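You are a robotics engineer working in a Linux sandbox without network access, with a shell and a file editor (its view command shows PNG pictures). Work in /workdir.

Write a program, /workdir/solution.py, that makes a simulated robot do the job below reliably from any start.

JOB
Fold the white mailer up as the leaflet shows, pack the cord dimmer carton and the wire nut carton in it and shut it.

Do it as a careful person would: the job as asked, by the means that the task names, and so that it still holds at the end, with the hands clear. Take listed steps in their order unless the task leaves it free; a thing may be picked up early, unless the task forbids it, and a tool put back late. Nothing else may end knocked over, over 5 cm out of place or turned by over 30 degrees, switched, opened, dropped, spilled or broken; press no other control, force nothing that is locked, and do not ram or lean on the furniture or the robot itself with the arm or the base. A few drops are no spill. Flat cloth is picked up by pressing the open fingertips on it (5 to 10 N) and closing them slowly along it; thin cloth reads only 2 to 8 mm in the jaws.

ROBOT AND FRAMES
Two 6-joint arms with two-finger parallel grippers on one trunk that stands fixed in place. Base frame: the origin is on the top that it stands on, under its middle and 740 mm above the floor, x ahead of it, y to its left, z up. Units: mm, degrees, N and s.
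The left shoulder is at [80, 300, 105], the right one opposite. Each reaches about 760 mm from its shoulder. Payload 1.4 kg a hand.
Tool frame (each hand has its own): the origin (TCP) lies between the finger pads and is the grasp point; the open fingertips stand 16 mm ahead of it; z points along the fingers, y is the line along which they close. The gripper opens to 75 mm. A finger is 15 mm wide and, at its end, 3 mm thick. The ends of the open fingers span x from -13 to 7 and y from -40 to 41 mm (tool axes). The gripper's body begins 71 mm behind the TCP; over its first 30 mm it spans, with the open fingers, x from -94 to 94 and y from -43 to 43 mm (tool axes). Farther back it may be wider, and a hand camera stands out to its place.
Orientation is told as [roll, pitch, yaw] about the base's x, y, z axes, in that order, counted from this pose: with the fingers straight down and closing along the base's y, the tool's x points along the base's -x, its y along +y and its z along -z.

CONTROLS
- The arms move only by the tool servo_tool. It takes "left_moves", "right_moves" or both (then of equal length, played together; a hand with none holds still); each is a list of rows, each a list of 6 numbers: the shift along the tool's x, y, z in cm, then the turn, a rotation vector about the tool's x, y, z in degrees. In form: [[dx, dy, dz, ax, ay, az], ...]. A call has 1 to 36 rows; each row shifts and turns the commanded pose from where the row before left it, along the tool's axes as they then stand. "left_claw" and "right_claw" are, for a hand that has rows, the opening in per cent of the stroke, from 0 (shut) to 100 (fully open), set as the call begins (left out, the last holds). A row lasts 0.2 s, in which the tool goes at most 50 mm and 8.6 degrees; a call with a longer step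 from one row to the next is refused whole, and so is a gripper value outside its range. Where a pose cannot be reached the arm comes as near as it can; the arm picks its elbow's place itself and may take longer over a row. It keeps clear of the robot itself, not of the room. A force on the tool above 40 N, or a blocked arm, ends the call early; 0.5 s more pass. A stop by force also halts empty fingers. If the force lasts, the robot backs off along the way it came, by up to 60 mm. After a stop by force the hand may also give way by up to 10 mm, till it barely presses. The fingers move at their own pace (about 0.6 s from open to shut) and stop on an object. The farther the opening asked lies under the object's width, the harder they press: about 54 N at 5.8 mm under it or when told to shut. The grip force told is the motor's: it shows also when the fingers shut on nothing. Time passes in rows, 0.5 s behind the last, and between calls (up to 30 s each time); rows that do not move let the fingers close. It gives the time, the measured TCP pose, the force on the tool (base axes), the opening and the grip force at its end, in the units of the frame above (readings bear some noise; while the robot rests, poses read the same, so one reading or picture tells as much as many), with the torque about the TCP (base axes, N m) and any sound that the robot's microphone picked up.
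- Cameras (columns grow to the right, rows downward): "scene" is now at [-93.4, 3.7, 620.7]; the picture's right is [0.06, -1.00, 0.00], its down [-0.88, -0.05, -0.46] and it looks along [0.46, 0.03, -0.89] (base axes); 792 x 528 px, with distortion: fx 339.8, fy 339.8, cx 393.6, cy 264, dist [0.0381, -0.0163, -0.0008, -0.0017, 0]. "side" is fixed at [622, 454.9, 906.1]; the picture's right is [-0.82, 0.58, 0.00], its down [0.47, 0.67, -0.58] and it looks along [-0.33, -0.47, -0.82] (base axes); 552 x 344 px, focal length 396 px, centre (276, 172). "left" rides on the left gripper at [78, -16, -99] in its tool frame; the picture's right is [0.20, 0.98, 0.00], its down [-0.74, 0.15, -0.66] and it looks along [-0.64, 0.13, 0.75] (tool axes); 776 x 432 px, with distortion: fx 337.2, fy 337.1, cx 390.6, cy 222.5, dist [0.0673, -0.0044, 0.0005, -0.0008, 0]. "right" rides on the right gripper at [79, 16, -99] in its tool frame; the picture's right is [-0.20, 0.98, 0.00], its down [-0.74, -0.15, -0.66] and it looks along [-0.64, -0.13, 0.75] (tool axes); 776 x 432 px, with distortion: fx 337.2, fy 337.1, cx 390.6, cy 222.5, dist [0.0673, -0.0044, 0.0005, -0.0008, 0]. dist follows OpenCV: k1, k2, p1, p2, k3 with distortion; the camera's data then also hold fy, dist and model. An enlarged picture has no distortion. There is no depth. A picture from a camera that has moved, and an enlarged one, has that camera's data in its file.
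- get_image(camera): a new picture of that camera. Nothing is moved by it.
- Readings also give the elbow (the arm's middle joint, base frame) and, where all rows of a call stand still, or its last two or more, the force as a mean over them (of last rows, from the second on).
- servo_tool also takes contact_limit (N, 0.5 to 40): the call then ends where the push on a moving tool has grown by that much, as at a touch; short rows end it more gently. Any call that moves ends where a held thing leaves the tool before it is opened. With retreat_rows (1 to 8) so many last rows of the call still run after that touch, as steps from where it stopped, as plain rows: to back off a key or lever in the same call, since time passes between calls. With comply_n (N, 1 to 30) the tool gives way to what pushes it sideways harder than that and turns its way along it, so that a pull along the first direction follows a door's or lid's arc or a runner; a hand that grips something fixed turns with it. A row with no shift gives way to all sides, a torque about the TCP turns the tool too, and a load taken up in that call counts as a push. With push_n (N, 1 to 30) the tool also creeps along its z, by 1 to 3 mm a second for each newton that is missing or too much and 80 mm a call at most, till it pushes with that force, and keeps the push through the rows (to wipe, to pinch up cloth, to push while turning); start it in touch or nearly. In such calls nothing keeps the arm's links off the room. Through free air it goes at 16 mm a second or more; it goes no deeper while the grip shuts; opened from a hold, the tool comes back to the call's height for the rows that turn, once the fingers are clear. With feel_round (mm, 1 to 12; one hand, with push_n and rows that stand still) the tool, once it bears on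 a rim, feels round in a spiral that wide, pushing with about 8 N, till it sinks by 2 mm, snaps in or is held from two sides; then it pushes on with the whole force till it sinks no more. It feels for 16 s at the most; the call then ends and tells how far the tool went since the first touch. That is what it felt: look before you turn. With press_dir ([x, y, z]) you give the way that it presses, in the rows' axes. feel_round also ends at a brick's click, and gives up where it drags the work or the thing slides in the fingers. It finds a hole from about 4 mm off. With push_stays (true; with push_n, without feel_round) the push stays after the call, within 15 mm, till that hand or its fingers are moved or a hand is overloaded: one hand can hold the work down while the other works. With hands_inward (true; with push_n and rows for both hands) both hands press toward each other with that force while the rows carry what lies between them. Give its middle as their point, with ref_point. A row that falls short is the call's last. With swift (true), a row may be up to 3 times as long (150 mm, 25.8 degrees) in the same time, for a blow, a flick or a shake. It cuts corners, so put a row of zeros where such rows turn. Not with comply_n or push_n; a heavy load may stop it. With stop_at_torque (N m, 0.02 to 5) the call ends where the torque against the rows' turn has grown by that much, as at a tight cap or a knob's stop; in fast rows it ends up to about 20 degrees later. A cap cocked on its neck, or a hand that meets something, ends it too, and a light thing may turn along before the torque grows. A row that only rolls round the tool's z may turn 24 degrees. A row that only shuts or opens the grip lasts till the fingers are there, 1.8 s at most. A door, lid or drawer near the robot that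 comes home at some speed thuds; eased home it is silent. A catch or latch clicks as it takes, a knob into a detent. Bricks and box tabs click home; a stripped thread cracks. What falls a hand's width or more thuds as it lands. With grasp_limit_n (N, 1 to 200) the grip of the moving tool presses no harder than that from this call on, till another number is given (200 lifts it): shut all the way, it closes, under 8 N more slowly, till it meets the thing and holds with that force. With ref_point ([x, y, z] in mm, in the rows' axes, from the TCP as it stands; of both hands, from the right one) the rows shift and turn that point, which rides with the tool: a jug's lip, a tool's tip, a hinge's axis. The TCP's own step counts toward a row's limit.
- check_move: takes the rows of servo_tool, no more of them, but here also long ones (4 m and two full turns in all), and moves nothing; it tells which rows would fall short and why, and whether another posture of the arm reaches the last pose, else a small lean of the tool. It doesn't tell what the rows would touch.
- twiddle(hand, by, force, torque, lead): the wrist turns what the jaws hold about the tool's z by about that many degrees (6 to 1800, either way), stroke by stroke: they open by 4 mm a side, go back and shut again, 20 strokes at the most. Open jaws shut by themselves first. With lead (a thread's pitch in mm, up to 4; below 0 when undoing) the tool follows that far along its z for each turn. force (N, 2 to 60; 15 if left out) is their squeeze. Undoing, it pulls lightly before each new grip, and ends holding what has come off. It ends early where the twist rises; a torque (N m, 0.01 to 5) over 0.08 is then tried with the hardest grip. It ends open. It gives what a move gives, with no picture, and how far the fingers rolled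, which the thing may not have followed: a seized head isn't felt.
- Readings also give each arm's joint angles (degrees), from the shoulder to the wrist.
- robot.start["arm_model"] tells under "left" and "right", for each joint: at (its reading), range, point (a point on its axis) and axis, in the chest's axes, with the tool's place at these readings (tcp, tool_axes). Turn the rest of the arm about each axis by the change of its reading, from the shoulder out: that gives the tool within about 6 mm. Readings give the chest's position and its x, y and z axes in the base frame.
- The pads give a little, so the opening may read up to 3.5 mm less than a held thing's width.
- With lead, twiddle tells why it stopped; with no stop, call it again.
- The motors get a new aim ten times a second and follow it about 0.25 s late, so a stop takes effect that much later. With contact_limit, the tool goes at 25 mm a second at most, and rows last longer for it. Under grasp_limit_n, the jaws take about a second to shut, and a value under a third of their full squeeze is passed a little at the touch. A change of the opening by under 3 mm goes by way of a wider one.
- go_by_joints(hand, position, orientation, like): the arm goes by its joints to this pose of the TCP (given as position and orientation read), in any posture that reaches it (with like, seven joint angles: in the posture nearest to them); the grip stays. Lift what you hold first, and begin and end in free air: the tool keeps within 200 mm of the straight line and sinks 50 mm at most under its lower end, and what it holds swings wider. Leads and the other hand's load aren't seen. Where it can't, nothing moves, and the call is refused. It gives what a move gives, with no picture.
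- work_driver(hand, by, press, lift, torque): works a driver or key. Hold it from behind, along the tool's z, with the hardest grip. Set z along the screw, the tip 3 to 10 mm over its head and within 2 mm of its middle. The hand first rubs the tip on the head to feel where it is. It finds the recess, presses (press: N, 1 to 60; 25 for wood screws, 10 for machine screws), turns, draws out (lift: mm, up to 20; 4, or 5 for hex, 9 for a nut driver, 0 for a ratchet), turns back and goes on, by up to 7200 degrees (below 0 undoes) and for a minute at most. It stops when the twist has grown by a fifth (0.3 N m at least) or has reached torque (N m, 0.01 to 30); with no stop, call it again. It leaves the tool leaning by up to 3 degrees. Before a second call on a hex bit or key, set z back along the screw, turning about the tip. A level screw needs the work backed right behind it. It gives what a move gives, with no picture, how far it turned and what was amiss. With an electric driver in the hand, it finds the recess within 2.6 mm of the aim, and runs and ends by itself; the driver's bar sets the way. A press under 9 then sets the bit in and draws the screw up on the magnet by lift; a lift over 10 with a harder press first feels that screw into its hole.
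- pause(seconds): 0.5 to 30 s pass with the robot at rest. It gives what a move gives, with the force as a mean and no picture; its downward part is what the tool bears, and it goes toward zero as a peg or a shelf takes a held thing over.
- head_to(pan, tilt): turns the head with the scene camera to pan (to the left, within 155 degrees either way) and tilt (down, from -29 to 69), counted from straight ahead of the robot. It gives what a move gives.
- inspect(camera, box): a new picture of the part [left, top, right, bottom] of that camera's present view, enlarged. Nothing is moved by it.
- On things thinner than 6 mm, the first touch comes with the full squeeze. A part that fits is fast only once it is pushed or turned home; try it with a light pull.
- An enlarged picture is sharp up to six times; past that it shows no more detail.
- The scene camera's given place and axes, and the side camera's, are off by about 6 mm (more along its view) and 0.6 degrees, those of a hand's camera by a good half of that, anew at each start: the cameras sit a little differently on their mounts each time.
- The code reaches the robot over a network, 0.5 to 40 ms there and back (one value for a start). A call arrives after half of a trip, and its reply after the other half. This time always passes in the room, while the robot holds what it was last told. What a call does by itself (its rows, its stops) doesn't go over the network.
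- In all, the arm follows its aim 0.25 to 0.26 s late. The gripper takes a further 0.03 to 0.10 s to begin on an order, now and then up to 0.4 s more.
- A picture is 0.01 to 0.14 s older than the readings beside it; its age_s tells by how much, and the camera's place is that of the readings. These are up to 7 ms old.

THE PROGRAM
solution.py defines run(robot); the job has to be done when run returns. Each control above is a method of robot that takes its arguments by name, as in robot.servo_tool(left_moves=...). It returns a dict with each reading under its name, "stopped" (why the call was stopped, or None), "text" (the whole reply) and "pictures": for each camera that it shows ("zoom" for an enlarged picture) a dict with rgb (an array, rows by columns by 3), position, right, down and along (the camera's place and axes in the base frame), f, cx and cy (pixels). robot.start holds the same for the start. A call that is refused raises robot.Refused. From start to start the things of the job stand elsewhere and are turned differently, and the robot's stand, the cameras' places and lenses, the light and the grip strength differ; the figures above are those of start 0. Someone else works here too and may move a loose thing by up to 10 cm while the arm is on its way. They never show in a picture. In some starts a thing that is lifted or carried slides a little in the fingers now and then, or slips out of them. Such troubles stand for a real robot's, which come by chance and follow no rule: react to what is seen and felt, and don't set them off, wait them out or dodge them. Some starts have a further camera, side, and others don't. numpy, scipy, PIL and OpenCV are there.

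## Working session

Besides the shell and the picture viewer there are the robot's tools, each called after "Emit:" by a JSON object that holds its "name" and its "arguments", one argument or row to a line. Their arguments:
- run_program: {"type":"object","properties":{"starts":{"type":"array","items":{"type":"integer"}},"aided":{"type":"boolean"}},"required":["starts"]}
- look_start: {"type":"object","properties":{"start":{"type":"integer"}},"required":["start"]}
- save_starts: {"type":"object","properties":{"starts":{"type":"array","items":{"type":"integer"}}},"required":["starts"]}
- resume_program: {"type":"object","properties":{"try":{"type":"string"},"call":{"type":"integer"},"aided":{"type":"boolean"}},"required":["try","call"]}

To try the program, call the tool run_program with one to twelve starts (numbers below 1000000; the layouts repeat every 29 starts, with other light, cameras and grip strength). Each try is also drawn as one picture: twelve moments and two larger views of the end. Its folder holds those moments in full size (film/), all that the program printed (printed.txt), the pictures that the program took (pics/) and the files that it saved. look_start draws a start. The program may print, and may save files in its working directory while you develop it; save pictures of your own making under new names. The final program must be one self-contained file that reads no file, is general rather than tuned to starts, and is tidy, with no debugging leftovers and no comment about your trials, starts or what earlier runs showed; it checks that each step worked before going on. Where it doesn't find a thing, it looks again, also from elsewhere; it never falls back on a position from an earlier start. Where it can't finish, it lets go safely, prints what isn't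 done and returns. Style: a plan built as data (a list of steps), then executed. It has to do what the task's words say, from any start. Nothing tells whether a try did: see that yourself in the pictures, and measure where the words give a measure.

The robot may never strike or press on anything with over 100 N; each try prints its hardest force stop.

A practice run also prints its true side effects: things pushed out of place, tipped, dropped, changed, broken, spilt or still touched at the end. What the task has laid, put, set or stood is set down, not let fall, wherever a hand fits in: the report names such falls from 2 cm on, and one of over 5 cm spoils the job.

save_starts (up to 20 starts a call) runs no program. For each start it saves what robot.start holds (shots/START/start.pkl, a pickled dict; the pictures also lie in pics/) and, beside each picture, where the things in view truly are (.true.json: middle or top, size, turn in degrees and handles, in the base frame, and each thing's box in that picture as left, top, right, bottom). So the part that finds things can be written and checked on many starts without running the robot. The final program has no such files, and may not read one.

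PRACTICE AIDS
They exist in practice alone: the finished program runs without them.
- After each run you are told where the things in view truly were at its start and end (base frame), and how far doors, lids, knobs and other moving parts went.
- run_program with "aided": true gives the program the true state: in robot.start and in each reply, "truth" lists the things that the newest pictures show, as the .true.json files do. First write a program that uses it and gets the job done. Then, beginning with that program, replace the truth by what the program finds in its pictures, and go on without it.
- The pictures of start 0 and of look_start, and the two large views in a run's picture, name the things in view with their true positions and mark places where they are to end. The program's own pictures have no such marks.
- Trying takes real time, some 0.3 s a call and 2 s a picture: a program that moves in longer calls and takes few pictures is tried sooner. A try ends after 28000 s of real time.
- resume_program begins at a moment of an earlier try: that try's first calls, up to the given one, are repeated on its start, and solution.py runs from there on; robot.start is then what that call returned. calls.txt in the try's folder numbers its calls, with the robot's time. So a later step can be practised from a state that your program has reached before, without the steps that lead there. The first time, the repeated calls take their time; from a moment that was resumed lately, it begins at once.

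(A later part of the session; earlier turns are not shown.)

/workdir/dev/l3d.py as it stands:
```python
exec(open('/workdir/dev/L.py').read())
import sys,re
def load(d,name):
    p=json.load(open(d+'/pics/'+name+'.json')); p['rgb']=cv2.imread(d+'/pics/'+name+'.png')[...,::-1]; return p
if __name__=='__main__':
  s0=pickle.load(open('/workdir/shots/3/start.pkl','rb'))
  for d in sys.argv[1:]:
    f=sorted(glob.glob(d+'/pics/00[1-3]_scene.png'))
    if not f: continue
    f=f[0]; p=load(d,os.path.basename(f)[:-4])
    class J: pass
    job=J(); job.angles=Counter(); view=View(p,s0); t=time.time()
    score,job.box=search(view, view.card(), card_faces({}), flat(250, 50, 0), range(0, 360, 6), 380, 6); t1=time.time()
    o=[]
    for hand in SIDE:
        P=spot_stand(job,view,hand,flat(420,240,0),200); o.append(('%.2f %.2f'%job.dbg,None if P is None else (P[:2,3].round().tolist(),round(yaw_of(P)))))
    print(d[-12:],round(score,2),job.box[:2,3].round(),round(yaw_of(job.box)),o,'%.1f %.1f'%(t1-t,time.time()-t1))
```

```bash
cd /workdir && ls runs | tail -8 && ls runs/092_start32 runs/092_start32/film && cat dev/l3h.py dev/stop.py && cat dev/h.py && ls dev
```

```text
091_start241
091_start242
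091_start243
091_start244
091_start245
091_start246
092_start3
092_start32
runs/092_start32:
calls.txt
film
film.png
log.txt
pics
printed.txt
solution.py
views

runs/092_start32/film:
00_0s.png
01_10s.png
02_36s.png
03_53s.png
04_67s.png
05_84s.png
06_103s.png
07_120s.png
08_137s.png
09_157s.png
10_183s.png
11_209s.png

_ss = spot_stand
def spot_stand(job, view, hand, place, radius):
    P = _ss(job, view, hand, place, radius); t = _S['truth'].get('mailer leaflet'); keep(job, view, 'stand', guess=place)
    log('  STAND', hand, None if P is None else (P[:2, 3].round(), round(yaw_of(P))), np.round(job.dbg, 2).tolist(), t and (t['centre'], t['yaw'], t['tilt']), job.arm[hand].solids[:1]); return P
STOP_AFTER = 2


# ======== development harness ========
import pickle, glob, os, time, traceback
np.set_printoptions(precision=1, suppress=True, linewidth=200)
USE_TRUTH = False
STOP_AFTER = FORCE = None
os.makedirs('views', exist_ok=True)
_f = open('log.txt', 'w', buffering=1); _S = dict(n=0, step='', truth={}, K=np.eye(4), job=None)
def log(*a): print(*a, file=_f)
def short(n): return ''.join(w[:2] for w in n.split())
def tname(n): return n[13:].replace(' wall top', ' top').replace('lid wing', 'wing').replace(' wall', '').replace('tuck ', '')
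def tangles(): return {tname(n): t['now'] for n, t in _S['truth'].items() if 'now' in t and n.startswith('white mailer')}
def tbox():
    t = _S['truth'].get('white mailer'); return t and flat(t['centre'][0], t['centre'][1], t['yaw'] - 90)
def tstr():
    t = _S['truth'].get('white mailer')
    if not t: return ''
    return 'M(%d %d %d %d t%d) ' % (*t['centre'], t['yaw'] - 90, t['tilt']) + ' '.join('%s=%.0f' % (short(n), a) for n, a in tangles().items() if abs(a) > 2.5 and abs(a - _S.get('shown', {}).get(n, 0)) > 2)
class Spy:
    def __init__(s, robot): s.r, s.start, s.Refused = robot, robot.start, robot.Refused; s.note(robot.start)
    def note(s, r):
        for t in r.get('truth') or []:
            o = _S['truth'].get(t['name'])
            if o and 'size' in t and 'centre' in t and 'inside' not in t['name'] and np.linalg.norm(np.subtract(o['centre'], t['centre'])) > 12 and t['name'] != 'white mailer': log('   MOVED', t['name'], o['centre'], t['centre'], t.get('yaw'), t.get('tilt'))
            _S['truth'][t['name']] = t
    def __getattr__(s, n):
        def f(**k):
            r = getattr(s.r, n)(**k); s.note(r); _S['last'] = r
            if n in ('servo_tool', 'go_by_joints', 'pause'):
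                fr = [x for x in traceback.extract_stack()[:-1] if x.name not in ('go', 'travel', 'go_both', 'grip', 'play', 'reach', 'steer', 'wait', 'both', 'pinch', 'release', '__enter__', '__exit__', 'f', 'anchor', 'park')][-1]
                _S['pend'] = (fr.name, fr.line[:38], [h for h in SIDE if h + '_moves' in k or k.get('hand') == h], n)
                t = ' | '.join(l for l in r['text'].split('\n') if l and not l.startswith(('t:', 'left_', 'right_', 'chest', 'head', 'truth')) and 'joints allow' not in l and not l.startswith('stops so far'))[:300]
                if t: log('   TEXT', t)
            return r
        return f
def after(self):
    if 'pend' not in _S: return
    name, src, hands, n = _S.pop('pend'); o = '%6.1f %-38s' % (self.reply['t'], src if n != 'go_by_joints' else 'ANCHOR')
    for h in hands:
        B = inv(self.box); T, C = B @ self.now(h), B @ self.goal(h)
        o += ' %s %s lag%s F%.0f w%.1f' % (h[0], apply(T, TIP).round().astype(int), (apply(T, TIP) - apply(C, TIP)).round().astype(int), np.linalg.norm(self.reply[h + '_ft_force']), self.width(h))
    log(o, tstr()); _S['shown'] = {**_S.get('shown', {}), **{n: a for n, a in tangles().items() if abs(a - _S.get('shown', {}).get(n, 0)) > 2}}
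def wrap(cls, name):
    old = getattr(cls, name)
    def f(self, *a, **k):
        try: return old(self, *a, **k)
        finally: after(self)
    setattr(cls, name, f)
for _n in ('play', 'wait', 'anchor'): wrap(Rig, _n)
def keep(job, view, tag, **more):
    _S['n'] += 1
    pickle.dump(dict(picture=view.lens, reply={k: v for k, v in job.reply.items() if k not in ('pictures', 'truth')}, camera=view.sight[0], pose=view.pose, truth=dict(_S['truth']), K=_S['K'], box=job.box, angles=dict(job.angles), step=_S['step'], **more), open('views/%03d_%s.pkl' % (_S['n'], tag), 'wb'))
def verdict(job, tag):
    T = tbox(); o = '  %s box(%.1f %.1f %.1f)' % (tag, *job.box[:2, 3], yaw_of(job.box))
    if T is not None:
        d = untwist(inv(_S['K'] @ T) @ job.box); A = tangles()
        o += ' err(%.1f %.1f %.1f) ' % tuple(d[[0, 1, 5]]) + ' '.join('%s=%.0f/%.0f' % (short(n), job.angles[n], a) for n, a in A.items() if abs(job.angles[n] - a) > 2.5)
    else: o += ' '.join(' %s=%.0f' % (short(n), a) for n, a in job.angles.items() if abs(a) > 2)
    log(o)
_look, _cv, _confirm, _spot = Job.look, Job.close_view, Job.confirm, Job.spot
def cv(self, *a, **k):
    v = _cv(self, *a, **k); keep(self, v, _S.get('why', 'x'), expected=_S.get('expected')); return v
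def look(self, expected=(), *a, **k):
    _S['why'], _S['expected'] = 'look', dict(expected); c = time.process_time()
    if USE_TRUTH and (self.angles or expected):
        self.view(); old = self.box, Counter(self.angles); dict.update(self.angles, expected); self.close_view(); self.angles = Counter({n: a for n, a in tangles().items() if abs(a) > 1}); self.box = _S['K'] @ tbox(); r = None
    else:
        r = _look(self, expected, *a, **k)
    if not any(self.angles.values()) and tbox() is not None: _S['K'] = self.box @ inv(tbox())
    verdict(self, 'LOOK cpu%.1f' % (time.process_time() - c)); return r
def confirm(self, *a, **k):
    _S['why'], _S['expected'] = 'confirm', None
    if USE_TRUTH:
        self.close_view()
        if np.greater(gap(_S['K'] @ tbox(), self.box), (9, 4)).any(): raise Trouble('the mailer was moved')
    else: return _confirm(self, *a, **k)
def spot(self, view, name, guess, radius):
    P = _spot(self, view, name, guess, radius); t = _S['truth'].get(name); keep(self, view, 'spot', name=name, guess=guess)
    log('  SPOT', view.sight[0], name[:4], None if P is None else (P[:3, 3].round(), round(yaw_of(P))), t and ((_S['K'] @ pose(t['centre']))[:3, 3].round(), t['yaw'])); return P
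Job.look, Job.close_view, Job.confirm, Job.spot = look, cv, confirm, spot
_solve = Calibration.solve
def solve(self):
    r = _solve(self); log('  CAL', dict(r), 'of', dict(Counter(s[0][0] for s in self.sightings)), 'scene', self.scene, *[self.arms[h].errors[0] for h in SIDE]); return r
Calibration.solve = solve
_perform = perform
def perform(job, step, *a):
    k = PLAN.index(step); _S['step'] = step.what
    if k < _S.get('first', 0): return
    if STOP_AFTER is not None and k > STOP_AFTER: raise Stuck('dev stop')
    state = {n: v for n, v in job.__dict__.items() if n not in ('robot', 'reply', 'wide')}
    pickle.dump((k, job.reply['t'], job.reply['left_position'], job.reply['right_position']), open('views/key_%02d.pkl' % k, 'wb'))
    pickle.dump((_S['K'], {h: job.arm[h].errors for h in SIDE}, job.calibration.scene, job.calibration.sightings, job.calibration.blanks, {n: v for n, v in state.items() if n not in ('arm', 'calibration')}), open('views/state_%02d.pkl' % k, 'wb'))
    log('STEP %d %s t=%.1f' % (k, step.what, job.reply['t'])); _S['shown'] = {}
    try: return _perform(job, step, *a)
    except Exception as e: log('  EXC', repr(e), traceback.format_exc()[-700:] if not isinstance(e, (Stuck, Trouble)) else ''); raise
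_print = print
def print(*a, **k):
    if 'file' not in k: _print('  SAY', *a, file=_f)
    _print(*a, **k)
_init = Job.__init__
def init(self, robot):
    _init(self, Spy(robot)); r = robot.start
    if r['t'] > 0 and FORCE:
        _S['first'] = FORCE[1]
        _S['K'], E, self.calibration.scene, self.calibration.sightings, self.calibration.blanks, st = pickle.load(open('/workdir/runs/%s/views/state_%02d.pkl' % FORCE[:2], 'rb'))
        for h in SIDE: self.arm[h].errors = E[h]
        st.pop('aim'); self.__dict__.update(st); self.view()
        if FORCE[2] is not None: self.look(FORCE[2]); self.look(FORCE[2])
    elif r['t'] > 0:
        for f in sorted(glob.glob('/workdir/runs/*/views/key_*.pkl'), reverse=True):
            k, t, L, R = pickle.load(open(f, 'rb'))
            if -0.3 < r['t'] - t < 6 and np.allclose(L, r['left_position'], atol=.6) and np.allclose(R, r['right_position'], atol=.6) and k == _S.setdefault('first', k):
                _S['K'], E, self.calibration.scene, self.calibration.sightings, self.calibration.blanks, st = pickle.load(open(f.replace('key_', 'state_'), 'rb'))
                for h in SIDE: self.arm[h].errors = E[h]
                self.__dict__.update(st); self.view(); log('restored', f); break
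        else: raise SystemExit('no state')
Job.__init__ = init
L.py
always.py
c1.py
c2.py
c3.py
c4.py
d.py
dry.py
dry2.py
dry3.py
dry4.py
e1.py
e2.py
e3.py
e4.py
e5.py
e6.py
e7.py
ed.py
ends.py
f1.py
f2.py
f3.py
fin.py
g1.py
g2.py
g3.py
g4.py
g5.py
g6.py
g7.py
geo.py
h.py
hl.py
k1.py
k2.py
k3.py
k4.py
k5.py
kin.py
l3.py
l3b.py
l3c.py
l3d.py
l3e.py
l3f.py
l3g.py
l3h.py
lg.py
lg2.py
lib0.py
lidm.py
mkcal.py
mkcal2.py
ov.py
pl.py
s10.py
s11.py
s12.py
s13.py
s14.py
s15.py
s16.py
s17.py
s18.py
s19.py
s20.py
s21.py
sides.py
sim.py
stop.py
sum.sh
sw.py
t1.py
t2.py
tc.py
tc2.py
tc3.py
tg.py
tk.py
truth.py
u1.py
u2.py
u3.py
u4.py
v1.py
v2.py
v3.py
v4.py
v5.py
vis0.py
w1.py
w2.py
w3.py
w4.py
w5.py
w6.py
x.py
y.py
```

```bash
cd /workdir && ls shots/3 shots/3/pics && cat runs/092_start32/printed.txt | tail -40; cat runs/092_start32/log.txt | cut -c1-220 | tail -70
```

```text
shots/3:
pics
start.pkl

shots/3/pics:
000_left.json
000_left.png
000_left.true.json
000_right.json
000_right.png
000_right.true.json
000_scene.json
000_scene.png
000_scene.true.json
000_side.json
000_side.png
000_side.true.json
slide the leaflet out of the way: the leaflet cannot be slid to its place; trying again
slide the leaflet out of the way: an arm fell short of its pose; trying again
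slide the leaflet out of the way: an arm fell short of its pose; trying again
slide the leaflet out of the way: the leaflet cannot be slid to its place; trying again
Stopped: the leaflet cannot be slid to its place.
Not done: slide the leaflet out of the way; check the arms against the cameras; survey the table; make room by the cord dimmer carton; make room by the wire nut carton; draw the blank between the hands; check the arms at the place of work; break the crease of the front wall; raise the front wall and the back wall; turn the box round; stand the front wall upright; fold the left back ear in; fold the left front ear in; fold the right back ear in; fold the right front ear in; roll the left side wall in; roll the right side wall in; pack the cord dimmer carton; pack the wire nut carton; crease the wings of the lid; fold the left wing square; fold the right wing square; fold the flap; shut the lid; press the lid home; push the box off the place of the leaflet; put the leaflet back.
 142.6 job.play({hand: stroke}, strict=True)  l [-488  197  232] lag[ 4 -8 -1] F6 w2.7 M(398 -248 2 -94 t0) 
 145.0 job.grip(hand, 75)                     l [-488  198  232] lag[ 4 -7 -1] F1 w75.0 M(398 -248 2 -94 t0) 
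 146.3 job.go(hand, arm.rest, mm=20)          l [-514  149  283] lag[ 0  2 -1] F0 w75.0 M(398 -248 2 -94 t0) 
  STAND left (array([789., 182.]), 0) [0.7799999713897705, 0.8500000238418579] ([801.0, 186.0, 133.0], 0.0, 0) [((0, np.int64(940), 0), (2000, 500, 2000))]
 147.2 job.travel({hand: pose((0, arm.rest[1, l [-514  141  284] lag[0 2 0] F2 w75.0 M(398 -248 2 -94 t0) 
 149.2 job.go(hand, above, stroke[0], mm=20)  l [-469  197  235] lag[ 0 -2  1] F3 w75.0 M(398 -248 2 -94 t0) 
   MOVED mailer leaflet [801.0, 186.0, 133.0] [797.0, 171.0, 136.0] 1.0 2
 150.7 job.grip(hand, 0)                      l [-468  198  233] lag[ 0 -1  0] F2 w2.7 M(398 -248 2 -94 t0) 
   MOVED mailer leaflet [797.0, 171.0, 136.0] [800.0, 188.0, 137.0] 0.0 3
 152.0 job.play({hand: stroke}, strict=True)  l [-492  201  232] lag[ 2 -7 -1] F4 w2.7 M(398 -248 2 -94 t0) 
 154.4 job.grip(hand, 75)                     l [-491  201  230] lag[ 3 -7 -3] F2 w75.0 M(398 -248 2 -94 t0) 
 156.0 job.go(hand, arm.rest, mm=20)          l [-515  151  281] lag[ 0  1 -3] F2 w75.0 M(398 -248 2 -94 t0) 
  SAY slide the leaflet out of the way: the leaflet cannot be slid to its place; trying again
  LOOK cpu1.0 box(394.9 -251.3 -93.7) err(0.0 0.0 0.0) 
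  STAND left (array([786., 186.]), 0) [0.7699999809265137, 0.8600000143051147] ([801.0, 190.0, 133.0], 0.0, 0) [((0, np.int64(940), 0), (2000, 500, 2000))]
 158.0 job.travel({hand: pose((0, arm.rest[1, l [-514  137  282] lag[ 0  1 -2] F2 w75.0 M(398 -248 2 -94 t0) 
 159.9 job.go(hand, above, stroke[0], mm=20)  l [-472  194  234] lag[ 0 -2  0] F2 w75.0 M(398 -248 2 -94 t0) 
   MOVED mailer leaflet [801.0, 190.0, 133.0] [799.0, 173.0, 137.0] 1.0 2
 161.6 job.grip(hand, 0)                      l [-471  194  233] lag[ 1 -1  0] F1 w2.7 M(398 -248 2 -94 t0) 
   MOVED mailer leaflet [799.0, 173.0, 137.0] [801.0, 188.0, 137.0] 0.0 3
 162.7 job.play({hand: stroke}, strict=True)  l [-493  197  228] lag[ 3 -9 -5] F4 w2.7 M(398 -248 2 -94 t0) 
 164.3 job.grip(hand, 75)                     l [-496  206  235] lag[ 0 -1  2] F1 w75.0 M(398 -248 2 -94 t0) 
 165.6 job.go(hand, arm.rest, mm=20)          l [-518  150  284] lag[0 2 0] F2 w75.0 M(398 -248 2 -94 t0) 
  STAND left (array([787., 187.]), 0) [0.7599999904632568, 0.8700000047683716] ([802.0, 192.0, 133.0], 0.0, 0) [((0, np.int64(940), 0), (2000, 500, 2000))]
 166.5 job.travel({hand: pose((0, arm.rest[1, l [-517  138  283] lag[ 0  1 -1] F4 w75.0 M(398 -248 2 -94 t0) 
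 168.5 job.go(hand, above, stroke[0], mm=20)  l [-474  197  233] lag[-1  1  0] F3 w75.0 M(398 -248 2 -94 t0) 
   MOVED mailer leaflet [802.0, 192.0, 133.0] [799.0, 174.0, 138.0] 1.0 2
 170.0 job.grip(hand, 0)                      l [-473  197  233] lag[0 0 0] F2 w2.9 M(398 -248 2 -94 t0) 
   MOVED mailer leaflet [799.0, 174.0, 138.0] [801.0, 190.0, 138.0] 0.0 3
 171.1 job.play({hand: stroke}, strict=True)  l [-493  197  218] lag[  3 -10 -15] F3 w2.9 M(398 -248 2 -94 t0) 
 173.0 job.grip(hand, 75)                     l [-496  209  236] lag[0 2 3] F1 w74.9 M(398 -248 2 -94 t0) 
 174.4 job.go(hand, arm.rest, mm=20)          l [-518  151  281] lag[ 0  2 -3] F0 w74.9 M(398 -248 2 -94 t0) 
  STAND left (array([783., 190.]), 1) [0.7599999904632568, 0.9200000166893005] ([797.0, 196.0, 133.0], 1.0, 0) [((0, np.int64(940), 0), (2000, 500, 2000))]
 175.3 job.travel({hand: pose((0, arm.rest[1, l [-517  134  280] lag[ 0  1 -4] F1 w74.9 M(398 -248 2 -94 t0) 
 177.1 job.go(hand, above, stroke[0], mm=20)  l [-475  191  233] lag[ 0 -2  0] F3 w74.9 M(398 -248 2 -94 t0) 
   MOVED mailer leaflet [797.0, 196.0, 133.0] [795.0, 177.0, 138.0] 1.0 2
 178.7 job.grip(hand, 0)                      l [-473  191  233] lag[ 2 -2 -1] F1 w2.7 M(398 -248 2 -94 t0) 
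   MOVED mailer leaflet [795.0, 177.0, 138.0] [800.0, 188.0, 136.0] 0.0 2
 179.8 job.play({hand: stroke}, strict=True)  l [-493  197  233] lag[ 4 -8 -1] F5 w2.7 M(398 -248 2 -94 t0) 
 181.9 job.grip(hand, 75)                     l [-493  198  232] lag[ 4 -7 -1] F0 w75.0 M(398 -248 2 -94 t0) 
 183.4 job.go(hand, arm.rest, mm=20)          l [-519  147  284] lag[-1  0  0] F2 w75.0 M(398 -248 2 -94 t0) 
  STAND left (array([785., 187.]), 0) [0.7699999809265137, 0.8700000047683716] ([800.0, 191.0, 133.0], 0.0, 0) [((0, np.int64(940), 0), (2000, 500, 2000))]
 184.4 job.travel({hand: pose((0, arm.rest[1, l [-518  136  283] lag[ 0  0 -1] F2 w75.0 M(398 -248 2 -94 t0) 
 186.1 job.go(hand, above, stroke[0], mm=20)  l [-474  193  233] lag[ 1 -2 -1] F3 w75.0 M(398 -248 2 -94 t0) 
   MOVED mailer leaflet [800.0, 191.0, 133.0] [796.0, 174.0, 137.0] 1.0 2
 187.7 job.grip(hand, 0)                      l [-472  193  232] lag[ 2 -1 -2] F0 w2.9 M(398 -248 2 -94 t0) 
   MOVED mailer leaflet [796.0, 174.0, 137.0] [799.0, 191.0, 138.0] -1.0 3
 188.8 job.play({hand: stroke}, strict=True)  l [-495  195  223] lag[  2 -11 -10] F1 w2.7 M(398 -248 2 -94 t0) 
 190.3 job.grip(hand, 75)                     l [-496  206  234] lag[0 0 0] F1 w75.0 M(398 -248 2 -94 t0) 
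 191.8 job.go(hand, arm.rest, mm=20)          l [-518  149  284] lag[1 1 0] F2 w75.0 M(398 -248 2 -94 t0) 
  STAND left (array([789., 191.]), 0) [0.800000011920929, 0.9200000166893005] ([801.0, 195.0, 133.0], 0.0, 0) [((0, np.int64(940), 0), (2000, 500, 2000))]
 192.8 job.travel({hand: pose((0, arm.rest[1, l [-518  139  283] lag[ 1  0 -1] F2 w75.0 M(398 -248 2 -94 t0) 
 194.5 job.go(hand, above, stroke[0], mm=20)  l [-479  198  233] lag[-1 -1  0] F4 w75.0 M(398 -248 2 -94 t0) 
   MOVED mailer leaflet [801.0, 195.0, 133.0] [797.0, 178.0, 136.0] 2.0 2
 196.2 job.grip(hand, 0)                      l [-477  198  233] lag[ 1 -1 -1] F1 w2.7 M(398 -248 2 -94 t0) 
 197.4 job.play({hand: stroke}, strict=True)  l [-488  200  233] lag[ 4 -5  0] F4 w2.7 M(398 -248 2 -94 t0) 
 199.5 job.grip(hand, 75)                     l [-488  200  233] lag[ 3 -5 -1] F1 w75.0 M(398 -248 2 -94 t0) 
 200.8 job.go(hand, arm.rest, mm=20)          l [-514  150  282] lag[ 0  3 -2] F1 w75.0 M(398 -248 2 -94 t0) 
  STAND left (array([784., 184.]), 0) [0.7699999809265137, 0.8500000238418579] ([797.0, 188.0, 133.0], 1.0, 0) [((0, np.int64(940), 0), (2000, 500, 2000))]
 201.8 job.travel({hand: pose((0, arm.rest[1, l [-513  136  284] lag[-1  1  0] F2 w75.0 M(398 -248 2 -94 t0) 
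 203.7 job.go(hand, above, stroke[0], mm=20)  l [-471  194  232] lag[-2  0 -1] F2 w75.0 M(398 -248 2 -94 t0) 
   MOVED mailer leaflet [797.0, 188.0, 133.0] [795.0, 171.0, 136.0] 2.0 1
 205.2 job.grip(hand, 0)                      l [-469  194  232] lag[ 0  0 -2] F3 w2.7 M(398 -248 2 -94 t0) 
   MOVED mailer leaflet [795.0, 171.0, 136.0] [798.0, 186.0, 136.0] 0.0 2
 206.4 job.play({hand: stroke}, strict=True)  l [-492  198  227] lag[ 2 -7 -6] F3 w2.7 M(398 -248 2 -94 t0) 
 208.0 job.grip(hand, 75)                     l [-495  206  233] lag[-1  0  0] F1 w75.0 M(398 -248 2 -94 t0) 
 209.3 job.go(hand, arm.rest, mm=20)          l [-516  149  282] lag[ 0  2 -2] F1 w75.0 M(398 -248 2 -94 t0) 
  EXC Stuck(Trouble('the leaflet cannot be slid to its place')) 
  SAY Stopped: the leaflet cannot be slid to its place.
Not done: slide the leaflet out of the way; check the arms against the cameras; survey the table; make room by the cord dimmer carton; make room by the wire nut carton; draw the blank between the hands; check the arms at
```

View /workdir/runs/092_start32/film.png

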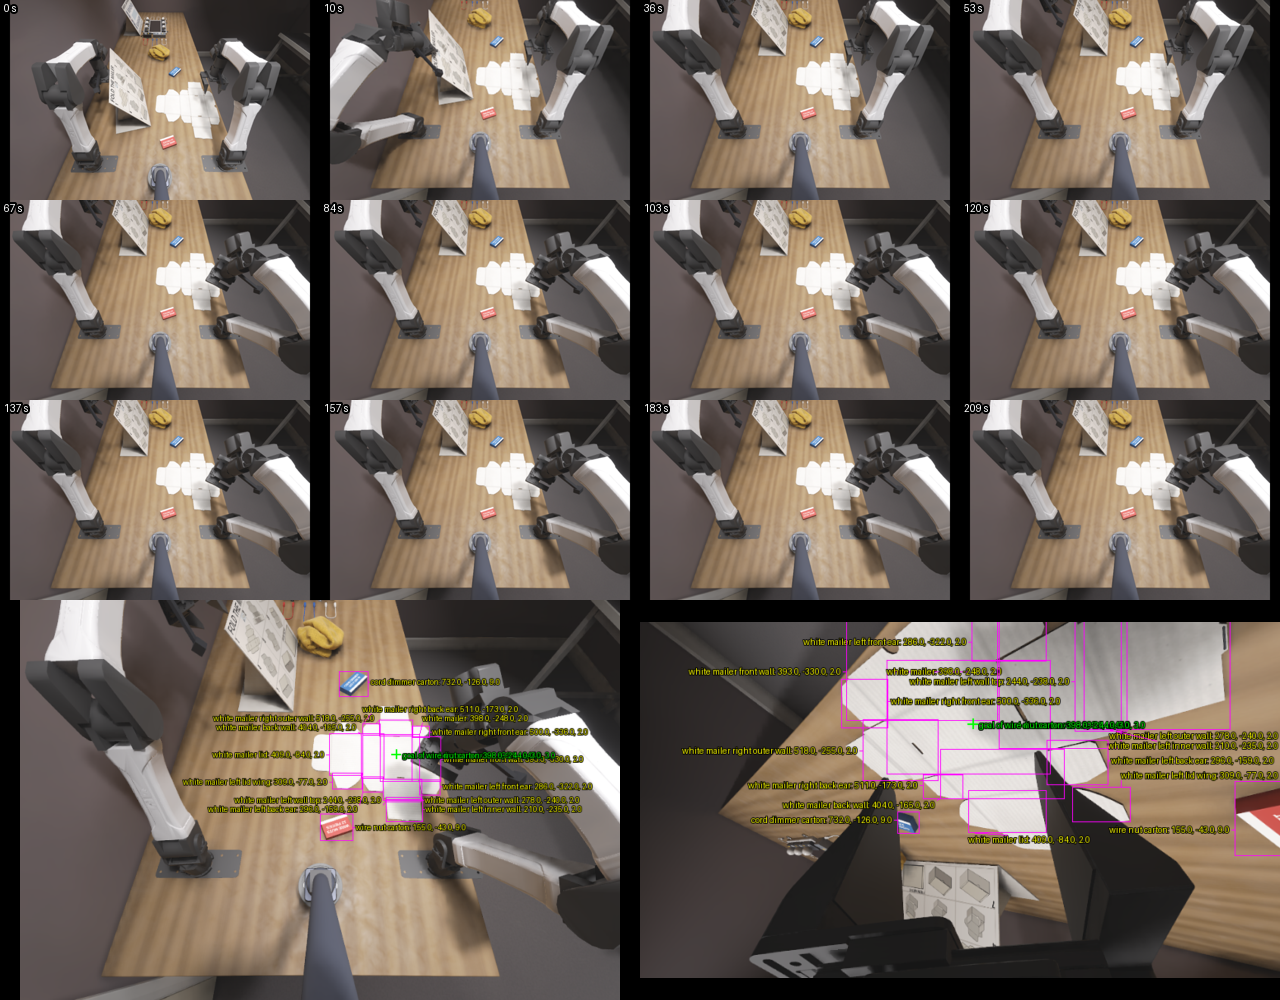

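```bash
cd /workdir && head -32 runs/092_start32/log.txt | cut -c1-200; echo; head -24 runs/092_start3/log.txt | cut -c1-260; cat dev/l3g.py; cat dev/dry2.py
```

```text
STEP 0 find the flat mailer t=0.0
   2.4 ANCHOR                                 l [-547  -56  112] lag[0 0 0] F1 w75.0 M(398 -248 2 -94 t0) 
   3.1 ANCHOR                                 r [ 47  10 112] lag[0 0 0] F1 w75.0 M(398 -248 2 -94 t0) 
STEP 1 slide the leaflet out of the way t=3.1
  STAND left (array([418., 183.]), 14) [0.8399999737739563, 1.0] ([431.0, 191.0, 133.0], 13.0, 0) []
  STAND left (array([418., 183.]), 14) [0.8399999737739563, 1.0] ([431.0, 191.0, 133.0], 13.0, 0) [((0, np.int64(940), 0), (2000, 500, 2000))]
   6.1 job.travel({hand: pose((0, arm.rest[1, l [-534 -153  283] lag[ 0 -1 -1] F1 w75.0 M(398 -248 2 -94 t0) 
   8.5 job.go(hand, above, stroke[0], mm=20)  l [-436  -81  234] lag[ 0 -1  1] F0 w75.0 M(398 -248 2 -94 t0) 
   MOVED mailer leaflet [431.0, 191.0, 133.0] [432.0, 173.0, 137.0] 13.0 2
  10.0 job.grip(hand, 0)                      l [-437  -83  231] lag[-1 -2 -3] F1 w2.7 M(398 -248 2 -94 t0) 
   MOVED mailer leaflet [432.0, 173.0, 137.0] [698.0, 207.0, 141.0] 3.0 4
  14.5 job.play({hand: stroke}, strict=True)  l [-507  181  226] lag[  1 -10  -8] F3 w2.7 M(398 -248 2 -94 t0) 
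  16.1 job.grip(hand, 75)                     l [-508  189  231] lag[ 0 -2 -2] F1 w75.0 M(398 -248 2 -94 t0) 
  17.4 job.go(hand, arm.rest, mm=20)          l [-524  131  282] lag[-1  0 -2] F1 w75.0 M(398 -248 2 -94 t0) 
  STAND left (array([685., 207.]), 3) [0.8399999737739563, 1.0] ([703.0, 212.0, 133.0], 3.0, 0) [((0, np.int64(940), 0), (2000, 500, 2000))]
  19.1 job.travel({hand: pose((0, arm.rest[1, l [-511   14  282] lag[-1  0 -2] F2 w75.0 M(398 -248 2 -94 t0) 
  20.8 job.go(hand, above, stroke[0], mm=20)  l [-481   74  234] lag[ 0 -1  1] F1 w75.0 M(398 -248 2 -94 t0) 
  22.3 job.grip(hand, 0)                      l [-479   74  233] lag[ 2 -1 -1] F2 w2.7 M(398 -248 2 -94 t0) 
  24.6 job.play({hand: stroke}, strict=True)  l [-516  173  223] lag[  5 -11 -11] F3 w2.7 M(398 -248 2 -94 t0) 
  26.2 job.grip(hand, 75)                     l [-519  183  232] lag[ 2 -1 -2] F2 w75.0 M(398 -248 2 -94 t0) 
  27.5 job.go(hand, arm.rest, mm=20)          l [-541  126  282] lag[-1  1 -2] F1 w75.0 M(398 -248 2 -94 t0) 
  STAND left (array([789., 205.]), 0) [0.7699999809265137, 0.9200000166893005] ([703.0, 212.0, 133.0], 3.0, 0) [((0, np.int64(940), 0), (2000, 500, 2000))]
  28.4 job.travel({hand: pose((0, arm.rest[1, l [-540  118  282] lag[ 0  0 -2] F3 w75.0 M(398 -248 2 -94 t0) 
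  30.2 job.go(hand, above, stroke[0], mm=20)  l [-499  176  234] lag[ 1 -2  0] F1 w75.0 M(398 -248 2 -94 t0) 
  31.7 job.grip(hand, 0)                      l [-497  177  234] lag[ 3 -1  0] F3 w2.7 M(398 -248 2 -94 t0) 
  32.6 job.play({hand: stroke}, strict=True)  l [-505  177  226] lag[ 3 -8 -7] F1 w2.7 M(398 -248 2 -94 t0) 
  34.6 job.grip(hand, 75)                     l [-508  184  234] lag[1 0 0] F1 w75.0 M(398 -248 2 -94 t0) 
  35.9 job.go(hand, arm.rest, mm=20)          l [-530  127  283] lag[-2  2 -1] F1 w75.0 M(398 -248 2 -94 t0) 
  STAND left (array([788., 192.]), 0) [0.7900000214576721, 0.8799999952316284] ([703.0, 212.0, 133.0], 3.0, 0) [((0, np.int64(940), 0), (2000, 500, 2000))]
  37.0 job.travel({hand: pose((0, arm.rest[1, l [-527  117  284] lag[1 0 0] F4 w75.0 M(398 -248 2 -94 t0) 
  38.8 job.go(hand, above, stroke[0], mm=20)  l [-484  178  233] lag[ 1 -1  0] F3 w75.0 M(398 -248 2 -94 t0) 
  40.3 job.grip(hand, 0)                      l [-481  178  233] lag[ 3 -1  0] F1 w2.7 M(398 -248 2 -94 t0) 

STEP 0 find the flat mailer t=0.0
   2.6 ANCHOR                                 l [-546  -62  112] lag[0 0 0] F0 w75.0 M(398 -248 2 -94 t0) 
   3.3 ANCHOR                                 r [ 48   4 112] lag[0 0 0] F1 w75.0 M(398 -248 2 -94 t0) 
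STEP 1 slide the leaflet out of the way t=3.3
  STAND left (array([430., 189.]), 13) [0.8600000143051147, 1.0] ([431.0, 191.0, 133.0], 13.0, 0) []
  STAND left (array([421., 186.]), 13) [0.8199999928474426, 1.0] ([431.0, 191.0, 133.0], 13.0, 0) [((0, np.int64(950), 0), (2000, 500, 2000))]
   6.8 job.travel({hand: pose((0, arm.rest[1, l [-529 -207  285] lag[-2  1  1] F0 w75.0 M(398 -248 2 -94 t0) 
   TEXT the left forearm leant on something, up to 126 N | hardest press of base, trunk or arm so far: 124 N | stopped in row 7 (left hand): the arm was blocked (forearm on something outside); the commanded pose is now the measured one
   TEXT the left forearm leant on something, up to 50 N | hardest press of base, trunk or arm so far: 124 N | stopped in row 2 (left hand): the arm was blocked (forearm on something outside); the commanded pose is now the measured one
   9.9 job.go(hand, above, stroke[0], mm=20)  l [-452 -195  283] lag[0 0 0] F1 w75.0 r [ 47   4 111] lag[0 0 0] F1 w75.0 M(398 -248 2 -94 t0) 
   TEXT the left forearm leant on something, up to 5 N | hardest press of base, trunk or arm so far: 124 N
  10.6 self.go(hand, T, width=max(self.width( r [ 47   4 111] lag[0 0 0] F1 w75.0 M(398 -248 2 -94 t0) 
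   TEXT the left forearm leant on something, up to 5 N | hardest press of base, trunk or arm so far: 124 N
  11.4 self.go(hand, next((way for way in way r [ 47   4 111] lag[0 0 0] F0 w75.0 M(398 -248 2 -94 t0) 
   MOVED mailer leaflet [431.0, 191.0, 133.0] [439.0, 209.0, 133.0] 11.0 0
   TEXT the left forearm leant on something, up to 5 N | hardest press of base, trunk or arm so far: 124 N | stopped in row 9 (left hand): the force on the tool passed its limit at 40 N (the readings are from after the stop); the commanded pose is now the meas
   TEXT hardest press of base, trunk or arm so far: 124 N | stopped in row 5 (left hand): the force on the tool passed its limit at 50 N (the readings are from after the stop); the commanded pose is now the measured one
  15.7 self.park()                            l [-481  -81  176] lag[0 0 0] F5 w75.0 r [  62 -125  150] lag[0 0 0] F1 w75.0 M(398 -248 2 -94 t0) 
   TEXT hardest press of base, trunk or arm so far: 124 N | stopped (left hand): the force on the tool passed its limit at 44 N (the readings are from after the stop); the commanded pose is now the measured one
  16.6 ANCHOR                                 l [-487  -77  176] lag[ 59 -14  64] F5 w75.0 M(398 -248 2 -94 t0) 
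   TEXT hardest press of base, trunk or arm so far: 124 N
  17.4 ANCHOR                                 r [  63 -125  150] lag[ 0 -1  0] F1 w75.0 M(398 -248 2 -94 t0) 
  SAY slide the leaflet out of the way: stopped in row 2 (left hand): the arm was blocked (forearm on something outside); the commanded pose is now the measured one; trying again
  LOOK cpu1.1 box(399.1 -249.4 -94.2) err(0.0 0.0 0.0) 
exec(open('/workdir/dev/l3d.py').read().split("if __name__")[0])
s0=pickle.load(open('/workdir/shots/3/start.pkl','rb')); ims=[]
for d in ('runs/086_start206','runs/071_start32','runs/091_start235'):
    f=sorted(glob.glob(d+'/pics/00[1-3]_scene.png'))[0]; p=load(d,os.path.basename(f)[:-4])
    class R: start=s0
    job=Job(R); view=View(p,s0); job.map_table(view); top=job.table_top()
    ys=(np.nonzero(top.any(1))[0][[0,-1]]*5-750); print(d,ys,[(x,int(np.nonzero(top[:,(x+600)//5])[0].max()*5-750)) for x in (0,200,400,600,800)])
    ims.append(cv2.resize(np.dstack([job.bare*255,top*120,job.seen*90]).astype('u1')[::-1],None,fx=1.6,fy=1.6)); 
montage(ims,3)
# kinematic dry run of the whole plan on layouts: python3 dev/dry2.py [upto] layouts...
import sys, traceback
exec(open('/workdir/dev/L.py').read())
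class Fake:
    class Refused(Exception): pass
    def __init__(s, start):
        s.T = {h: read_pose(start, h) for h in SIDE}; s.w = {h: 75 for h in SIDE}; s.t = 0; s.n = 0; s.start = s.rep(); s.held = 2.2; s.track = []
    def rep(s):
        r = dict(t=s.t, stopped=None, text='click')
        for h, T in s.T.items():
            r[h + '_position'] = T[:3, 3]; r[h + '_orientation'] = Rotation.from_matrix(T[:3, :3] @ np.diag([-1., 1, -1])).as_euler('xyz', degrees=True)
            r[h + '_width'] = s.w[h]; r[h + '_joint angles'] = [0] * 7; r[h + '_ft_force'] = np.zeros(3); r[h + '_grasp_force'] = 57
        return r
    def servo_tool(s, **k):
        for h in s.T:
            if h + '_claw' in k: s.w[h] = max(s.held, k[h + '_claw'] * .75)
            for row in k.get(h + '_moves', []):
                assert np.linalg.norm(row[:3]) <= 5.001 and np.linalg.norm(row[3:]) <= 8.601, ('row too long', row)
                s.T[h] = s.T[h] @ twist(np.array(row) * [10, 10, 10, 1, 1, 1]); s.track.append((h, s.T[h], s.w[h], s.step))
        s.t += .5 + .2 * max(len(k.get(h + '_moves', [])) for h in s.T); s.n += 1
        return s.rep()
    def pause(s, seconds): s.t += seconds; return s.rep()
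    def go_by_joints(s, **k): return s.rep()
    def check_move(s, **k):
        h = list(k)[0][:-6]; T = s.T[h]; arm = Arm(h); m = 99
        for row in k[h + '_moves']: T = T @ twist(np.array(row) * [10, 10, 10, 1, 1, 1]); m = min(m, arm.room(arm.true(T)))
        return dict(text='every row' if m > -3 else 'would fall short')
    def head_to(s, **k): return s.rep()
_pk = Counter()
def packed(job, name): _pk[name] += 1; job.robot.held = 2.2; return _pk[name] % 2 == 0
_ld = Arm.loaded
def _loaded(s, T, *a): s.last = T, _ld(s, T, *a); return s.last[1]
Arm.loaded = _loaded
class Dry(Job):
    def now(s, h):
        T = super().now(h); L = getattr(s.arm[h], 'last', None)
        return L[0] if L and gap(T, L[1])[0] < 1 else T
    def view(s, *a, **k): return None
    def look(s, expected=()): dict.update(s.angles, expected)
    def confirm(s): pass
    def close_view(s): return None
    def find_carton(s, name): s.park(0); return s.C[name]
    def map_table(s, v): pass
    def spot(s, view, name, guess, radius): s.robot.held = CARTONS[name].size[1]; s.cur = name; return guess
    def grip(s, hand, width, force=200, rows=3):
        if force == 13: s.robot.held = 68
        super().grip(hand, width, force, rows)
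        if width > 50 and getattr(s, 'cur', None) and s.goal(hand)[2, 3] < 40:
            s.C[s.cur] = level(s.goal(hand) @ pose((0,0,16))); print('   put', s.cur[:4], s.C[s.cur][:2, 3].round(), round(yaw_of(s.C[s.cur]))); s.cur = None
        if force != 22: s.robot.held = 2.2
    def play(s, paths, *a, **k):
        for h, p in paths.items():
            m = [min(s.arm[h].margin(T), s.arm[h].room(T) + 8) for T in p]; i = int(np.argmin(m))
            if m[i] < 2.5:
                fr = [f for f in traceback.extract_stack() if f.name not in ('go', 'travel', 'go_both', 'grip', 'play', 'reach', 'steer')][-1]
                print('   margin %.1f room %.0f' % (s.arm[h].margin(p[i]), s.arm[h].room(p[i])), h, i, len(p), s.arm[h].joints(p[i]).round(), fr.name, fr.lineno)
        return super().play(paths, *a, **k)
def dry(i, steps, verbose=False):
    start = pickle.load(open('/workdir/shots/%d/start.pkl' % i, 'rb')); T = truth(i); f = Fake(start); job = Dry(f)
    t = T['white mailer']; job.box = flat(*t['centre'][:2], t['yaw'] - 90)
    job.C = {n: flat(*T[n]['centre'][:2], T[n]['yaw']) for n in CARTONS}
    yy, xx = np.mgrid[:301, :301] * 5. - 750; xx += 150
    v = View(start['pictures']['scene'], start); Job.map_table(job, v)
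    col = np.nonzero(job.table_top()[:, 150])[0].min(); row = np.nonzero(job.table_top()[130])[0].max()
    top = (xx <= xx[0, row]) & (yy >= yy[min(col, np.nonzero(job.table_top()[:, 120])[0].min()), 0]) & (xx > -100); job.bare |= top & ~job.seen & (np.hypot(xx - 60, abs(yy) - 300) > 150) & (yy < 400)
    print('layout', i, job.box[:2, 3], round(yaw_of(job.box)), [C[:2, 3] for C in job.C.values()])
    for step in steps:
        if step.action in (calibrate, find_blank): continue
        f.step = step.what; t0, c0 = f.t, time.time()
        try: perform(job, step)
        except Exception as e:
            print('   FAILED', step.what, repr(e))
            if not isinstance(e, (Stuck, Trouble)): traceback.print_exc()
            break
        if verbose or time.time() - c0 > 8: print('  %-45s %4.0f s  (cpu %.1f)' % (step.what, f.t - t0, time.time() - c0))
    return f
if __name__ == '__main__':
    if sys.argv[1] == 'all':
        f = dry(int(sys.argv[2]), PLAN[:17] + [Step('x', lambda j: j.look({'left outer': 51, 'left top': 46, 'left inner': 62, 'right outer': 51, 'right top': 46, 'right inner': 62}))] + PLAN[15:] + [Step('x', lambda j: j.look({'lid': 54, 'flap': 40, 'back': 91})), PLAN[-1]], True); print(f.t, f.n); pickle.dump(f.track, open('/tmp/track.pkl', 'wb'))
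    else:
        for i in sys.argv[1:]: dry(int(i), PLAN[:6] + ([Step('x', lambda j: (setattr(j, 'box', j.home), print('   edge', j.table_edge)))] + [s for s in PLAN if s.action is pack]))
```

```bash
cd /workdir && cat dev/L.py && cat dev/l3b.py dev/l3c.py | head -80; sed -n 1,12p runs/092_start3/calls.txt | cut -c1-300; grep -n "def \|^[A-Z_]* = " dev/sim.py | head -40
```

```text
import pickle,json,glob,time,os
for f in sorted(glob.glob('/workdir/src/[a-j]_*.py')): exec(open(f).read())
np.set_printoptions(precision=2,suppress=True,linewidth=200)
def stack(M,ang): return np.array([M@F for F in folded(ang).values()])
def overlay(view,box,angles,sc=1,camera=None):
    camera=view.pose if camera is None else camera; frames=placed_panels(box,angles)
    im=view.rgb[...,::-1].astype('u1').copy(); im[view.free<.5]//=2
    im=cv2.resize(im,None,fx=sc,fy=sc)
    panel,points,out=open_rims(apply(inv(box),camera[:3,3]),angles); uv=view.project(each(frames[panel],points),camera)
    for p in uv: cv2.circle(im,tuple(((p+.5)*sc*16-8).astype(int)),16,(0,0,255),-1,shift=4)
    return im
def montage(ims,n):
    H=max(i.shape[0] for i in ims);W=max(i.shape[1] for i in ims)
    ims=[np.pad(i,((0,H-i.shape[0]),(0,W-i.shape[1]),(0,0))) for i in ims]
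    while len(ims)%n: ims.append(ims[0]*0)
    cv2.imwrite('/workdir/pics/t.png',np.vstack([np.hstack(ims[k:k+n]) for k in range(0,len(ims),n)]))
def truth(i):
    T={}
    for c in ('scene','side','left','right'):
        try:
            for t in json.load(open('/workdir/shots/%d/pics/000_%s.true.json'%(i,c)))['things']: T[t['name']]=t
        except Exception: pass
    return T
exec(open('/workdir/dev/L.py').read())
track=pickle.load(open('/tmp/track.pkl','rb'))
s=pickle.load(open('/workdir/shots/3/start.pkl','rb'))
def ray(cam,uv):
    p=s['pictures'][cam]; K=np.array([[p['f'],0,p['cx']],[0,p.get('fy',p['f']),p['cy']],[0,0,1]])
    n=cv2.undistortPoints(np.array([[uv]],float),K,np.array(p.get('dist',np.zeros(5)),float))[0,0]
    return np.array(p['position']),unit(np.array(p['right'])*n[0]+np.array(p['down'])*n[1]+np.array(p['along']))
def tri(a,b):
    (o1,d1),(o2,d2)=ray('scene',a),ray('side',np.subtract(b,(792,528)))
    t=np.linalg.lstsq(np.column_stack([d1,-d2]),o2-o1,rcond=None)[0]; return (o1+d1*t[0]+o2+d2*t[1])/2
L=flat(431,191,13)
for a,b in (((97,326),(930,791)),((35,149),(891,638)),((276,341),(1021,801)),((176,405),(947,833))):
    print(apply(inv(L),tri(a,b)).round())
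# how far must it go
face=np.array([(u,-96.5+v*np.sin(np.radians(27)),v*np.cos(np.radians(27))) for u in np.linspace(-210,210,22) for v in np.linspace(0,297,16)]+[(u,w,1) for u in np.linspace(-210,210,22) for w in np.linspace(-96,96,8)])
P={}
for h,T,w,step in track:
    if step.startswith(('survey','draw','make')): continue
    fr=links(h,joints_for(h,T)); sp=[F[:3,3] for F in fr[2:5]]
    sp=np.vstack([np.linspace(a,b,6) for a,b in zip(sp,sp[1:])]+[apply(fr[3],[(-75,0,74)])])
    P.setdefault(step,[]).append((apply(T,np.vstack(hand_parts(w))),sp,h,T))
from scipy.spatial import cKDTree
for d in (260,300,340,380):
    tree=cKDTree(apply(L@flat(d,0,0),face))
    print(d,{k[:14]:round(min(min(tree.query(a)[0].min(),tree.query(b)[0].min()-38) for a,b,*_ in v)) for k,v in P.items() if min(min(tree.query(a)[0].min(),tree.query(b)[0].min()-38) for a,b,*_ in v)<70})
for k,v in P.items():
    ys=np.array([max(a[:,1].max(),b[:,1].max()+35) for a,b,h,T in v if h=='left']); Ts=[T for a,b,h,T in v if h=='left']
    if len(ys) and ys.max()>415: print(k,len(ys),[(i,int(ys[i]),Ts[i][:3,3].round().astype(int).tolist()) for i in np.nonzero(ys>415)[0]][::2])
exec(open('/workdir/dev/L.py').read())
L=flat(431,191,13); UP=np.array([0,np.sin(np.radians(27)),np.cos(np.radians(27))])
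def grip(u,v,a,s):
    z=X*np.cos(np.radians(a))-UP*np.sin(np.radians(a)); x=s*(X*np.sin(np.radians(a))+UP*np.cos(np.radians(a)))
    return placed(np.array([u,-96.5,0])+v*UP,np.column_stack([x,np.cross(z,x),z]))
for hand in SIDE:
    arm=Arm(hand)
    for u,v,a,s in [(-180,v,a,s) for v in (100,150,200,270) for a in (0,15,30,45) for s in (1,-1)]+[(u,270,a,s) for u in (-120,-60,0) for a in (45,60,75) for s in (1,-1)]:
        G=grip(u,v,a,s)
        if apply(G,HAND)[:,2].min()<15: continue
        ds=np.arange(-60,460,20); r=np.array([arm.room(L@flat(d,0,0)@G) for d in ds]); ok=ds[r>3]
        if len(ok)>12: print(hand,(u,v,a,s),''.join('#' if x>3 else '.' for x in r),ok.min(),ok.max())
1 1.4 s head_to
2 1.4 s get_image
3 2.6 s go_by_joints
4 3.3 s go_by_joints
5 3.4 s get_image
6 4.0 s get_image
7 6.8 s servo_tool
8 9.0 s servo_tool
9 9.9 s servo_tool
10 10.6 s servo_tool
11 11.4 s servo_tool
12 13.8 s servo_tool
5:def box(x0,x1,y0,y1,z0,z1): return np.array(list(itertools.product((x0,x1),(y0,y1),(z0,z1))),float)
6:def cyl(a,b,r,n=10):
10:def parts(h,w):
17:def sample(V,d):
25:def cloud(h,w):
31:def armpts(h,T):
37:def pdist(n,F,P):
40:def clear(h,T,w,M,ang,skip=(),tips=(),other=None):
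57:def worst(c,n=3): return ' '.join('%s:%.0f%s'%(k,v[0],'/'+v[1] if v[1] else '') for k,v in sorted(c.items(),key=lambda kv:kv[1][0])[:n])
58:def shapes(M,ang,hands):
68:def render(S,az,el,c,sc=1.0,size=(420,340)):
79:def sheet(scenes,views=((0,5),(90,5),(180,89)),c=(290,0,80),sc=0.8,size=(420,340)):
81:def frame(point, back, side, at=(1,0,16)):
83:def scan(h,seq,M,**k):
93:def marg(h,Ts): return min(Arm(h).margin(T) for T in Ts)
94:def S(a): return np.sin(np.radians(a))
95:def C(a): return np.cos(np.radians(a))
96:def search(f,lo,hi,n=150,seed=0,x0=None):
99:    def sc(x):
109:def D(a): return np.array([C(a),S(a),0])
110:def merge(**k): return {p+'.'+n:v for p,c in k.items() for n,v in c.items()}
112:def axes(az,tilt,spin):
115:def poke(point,normal,R):
```

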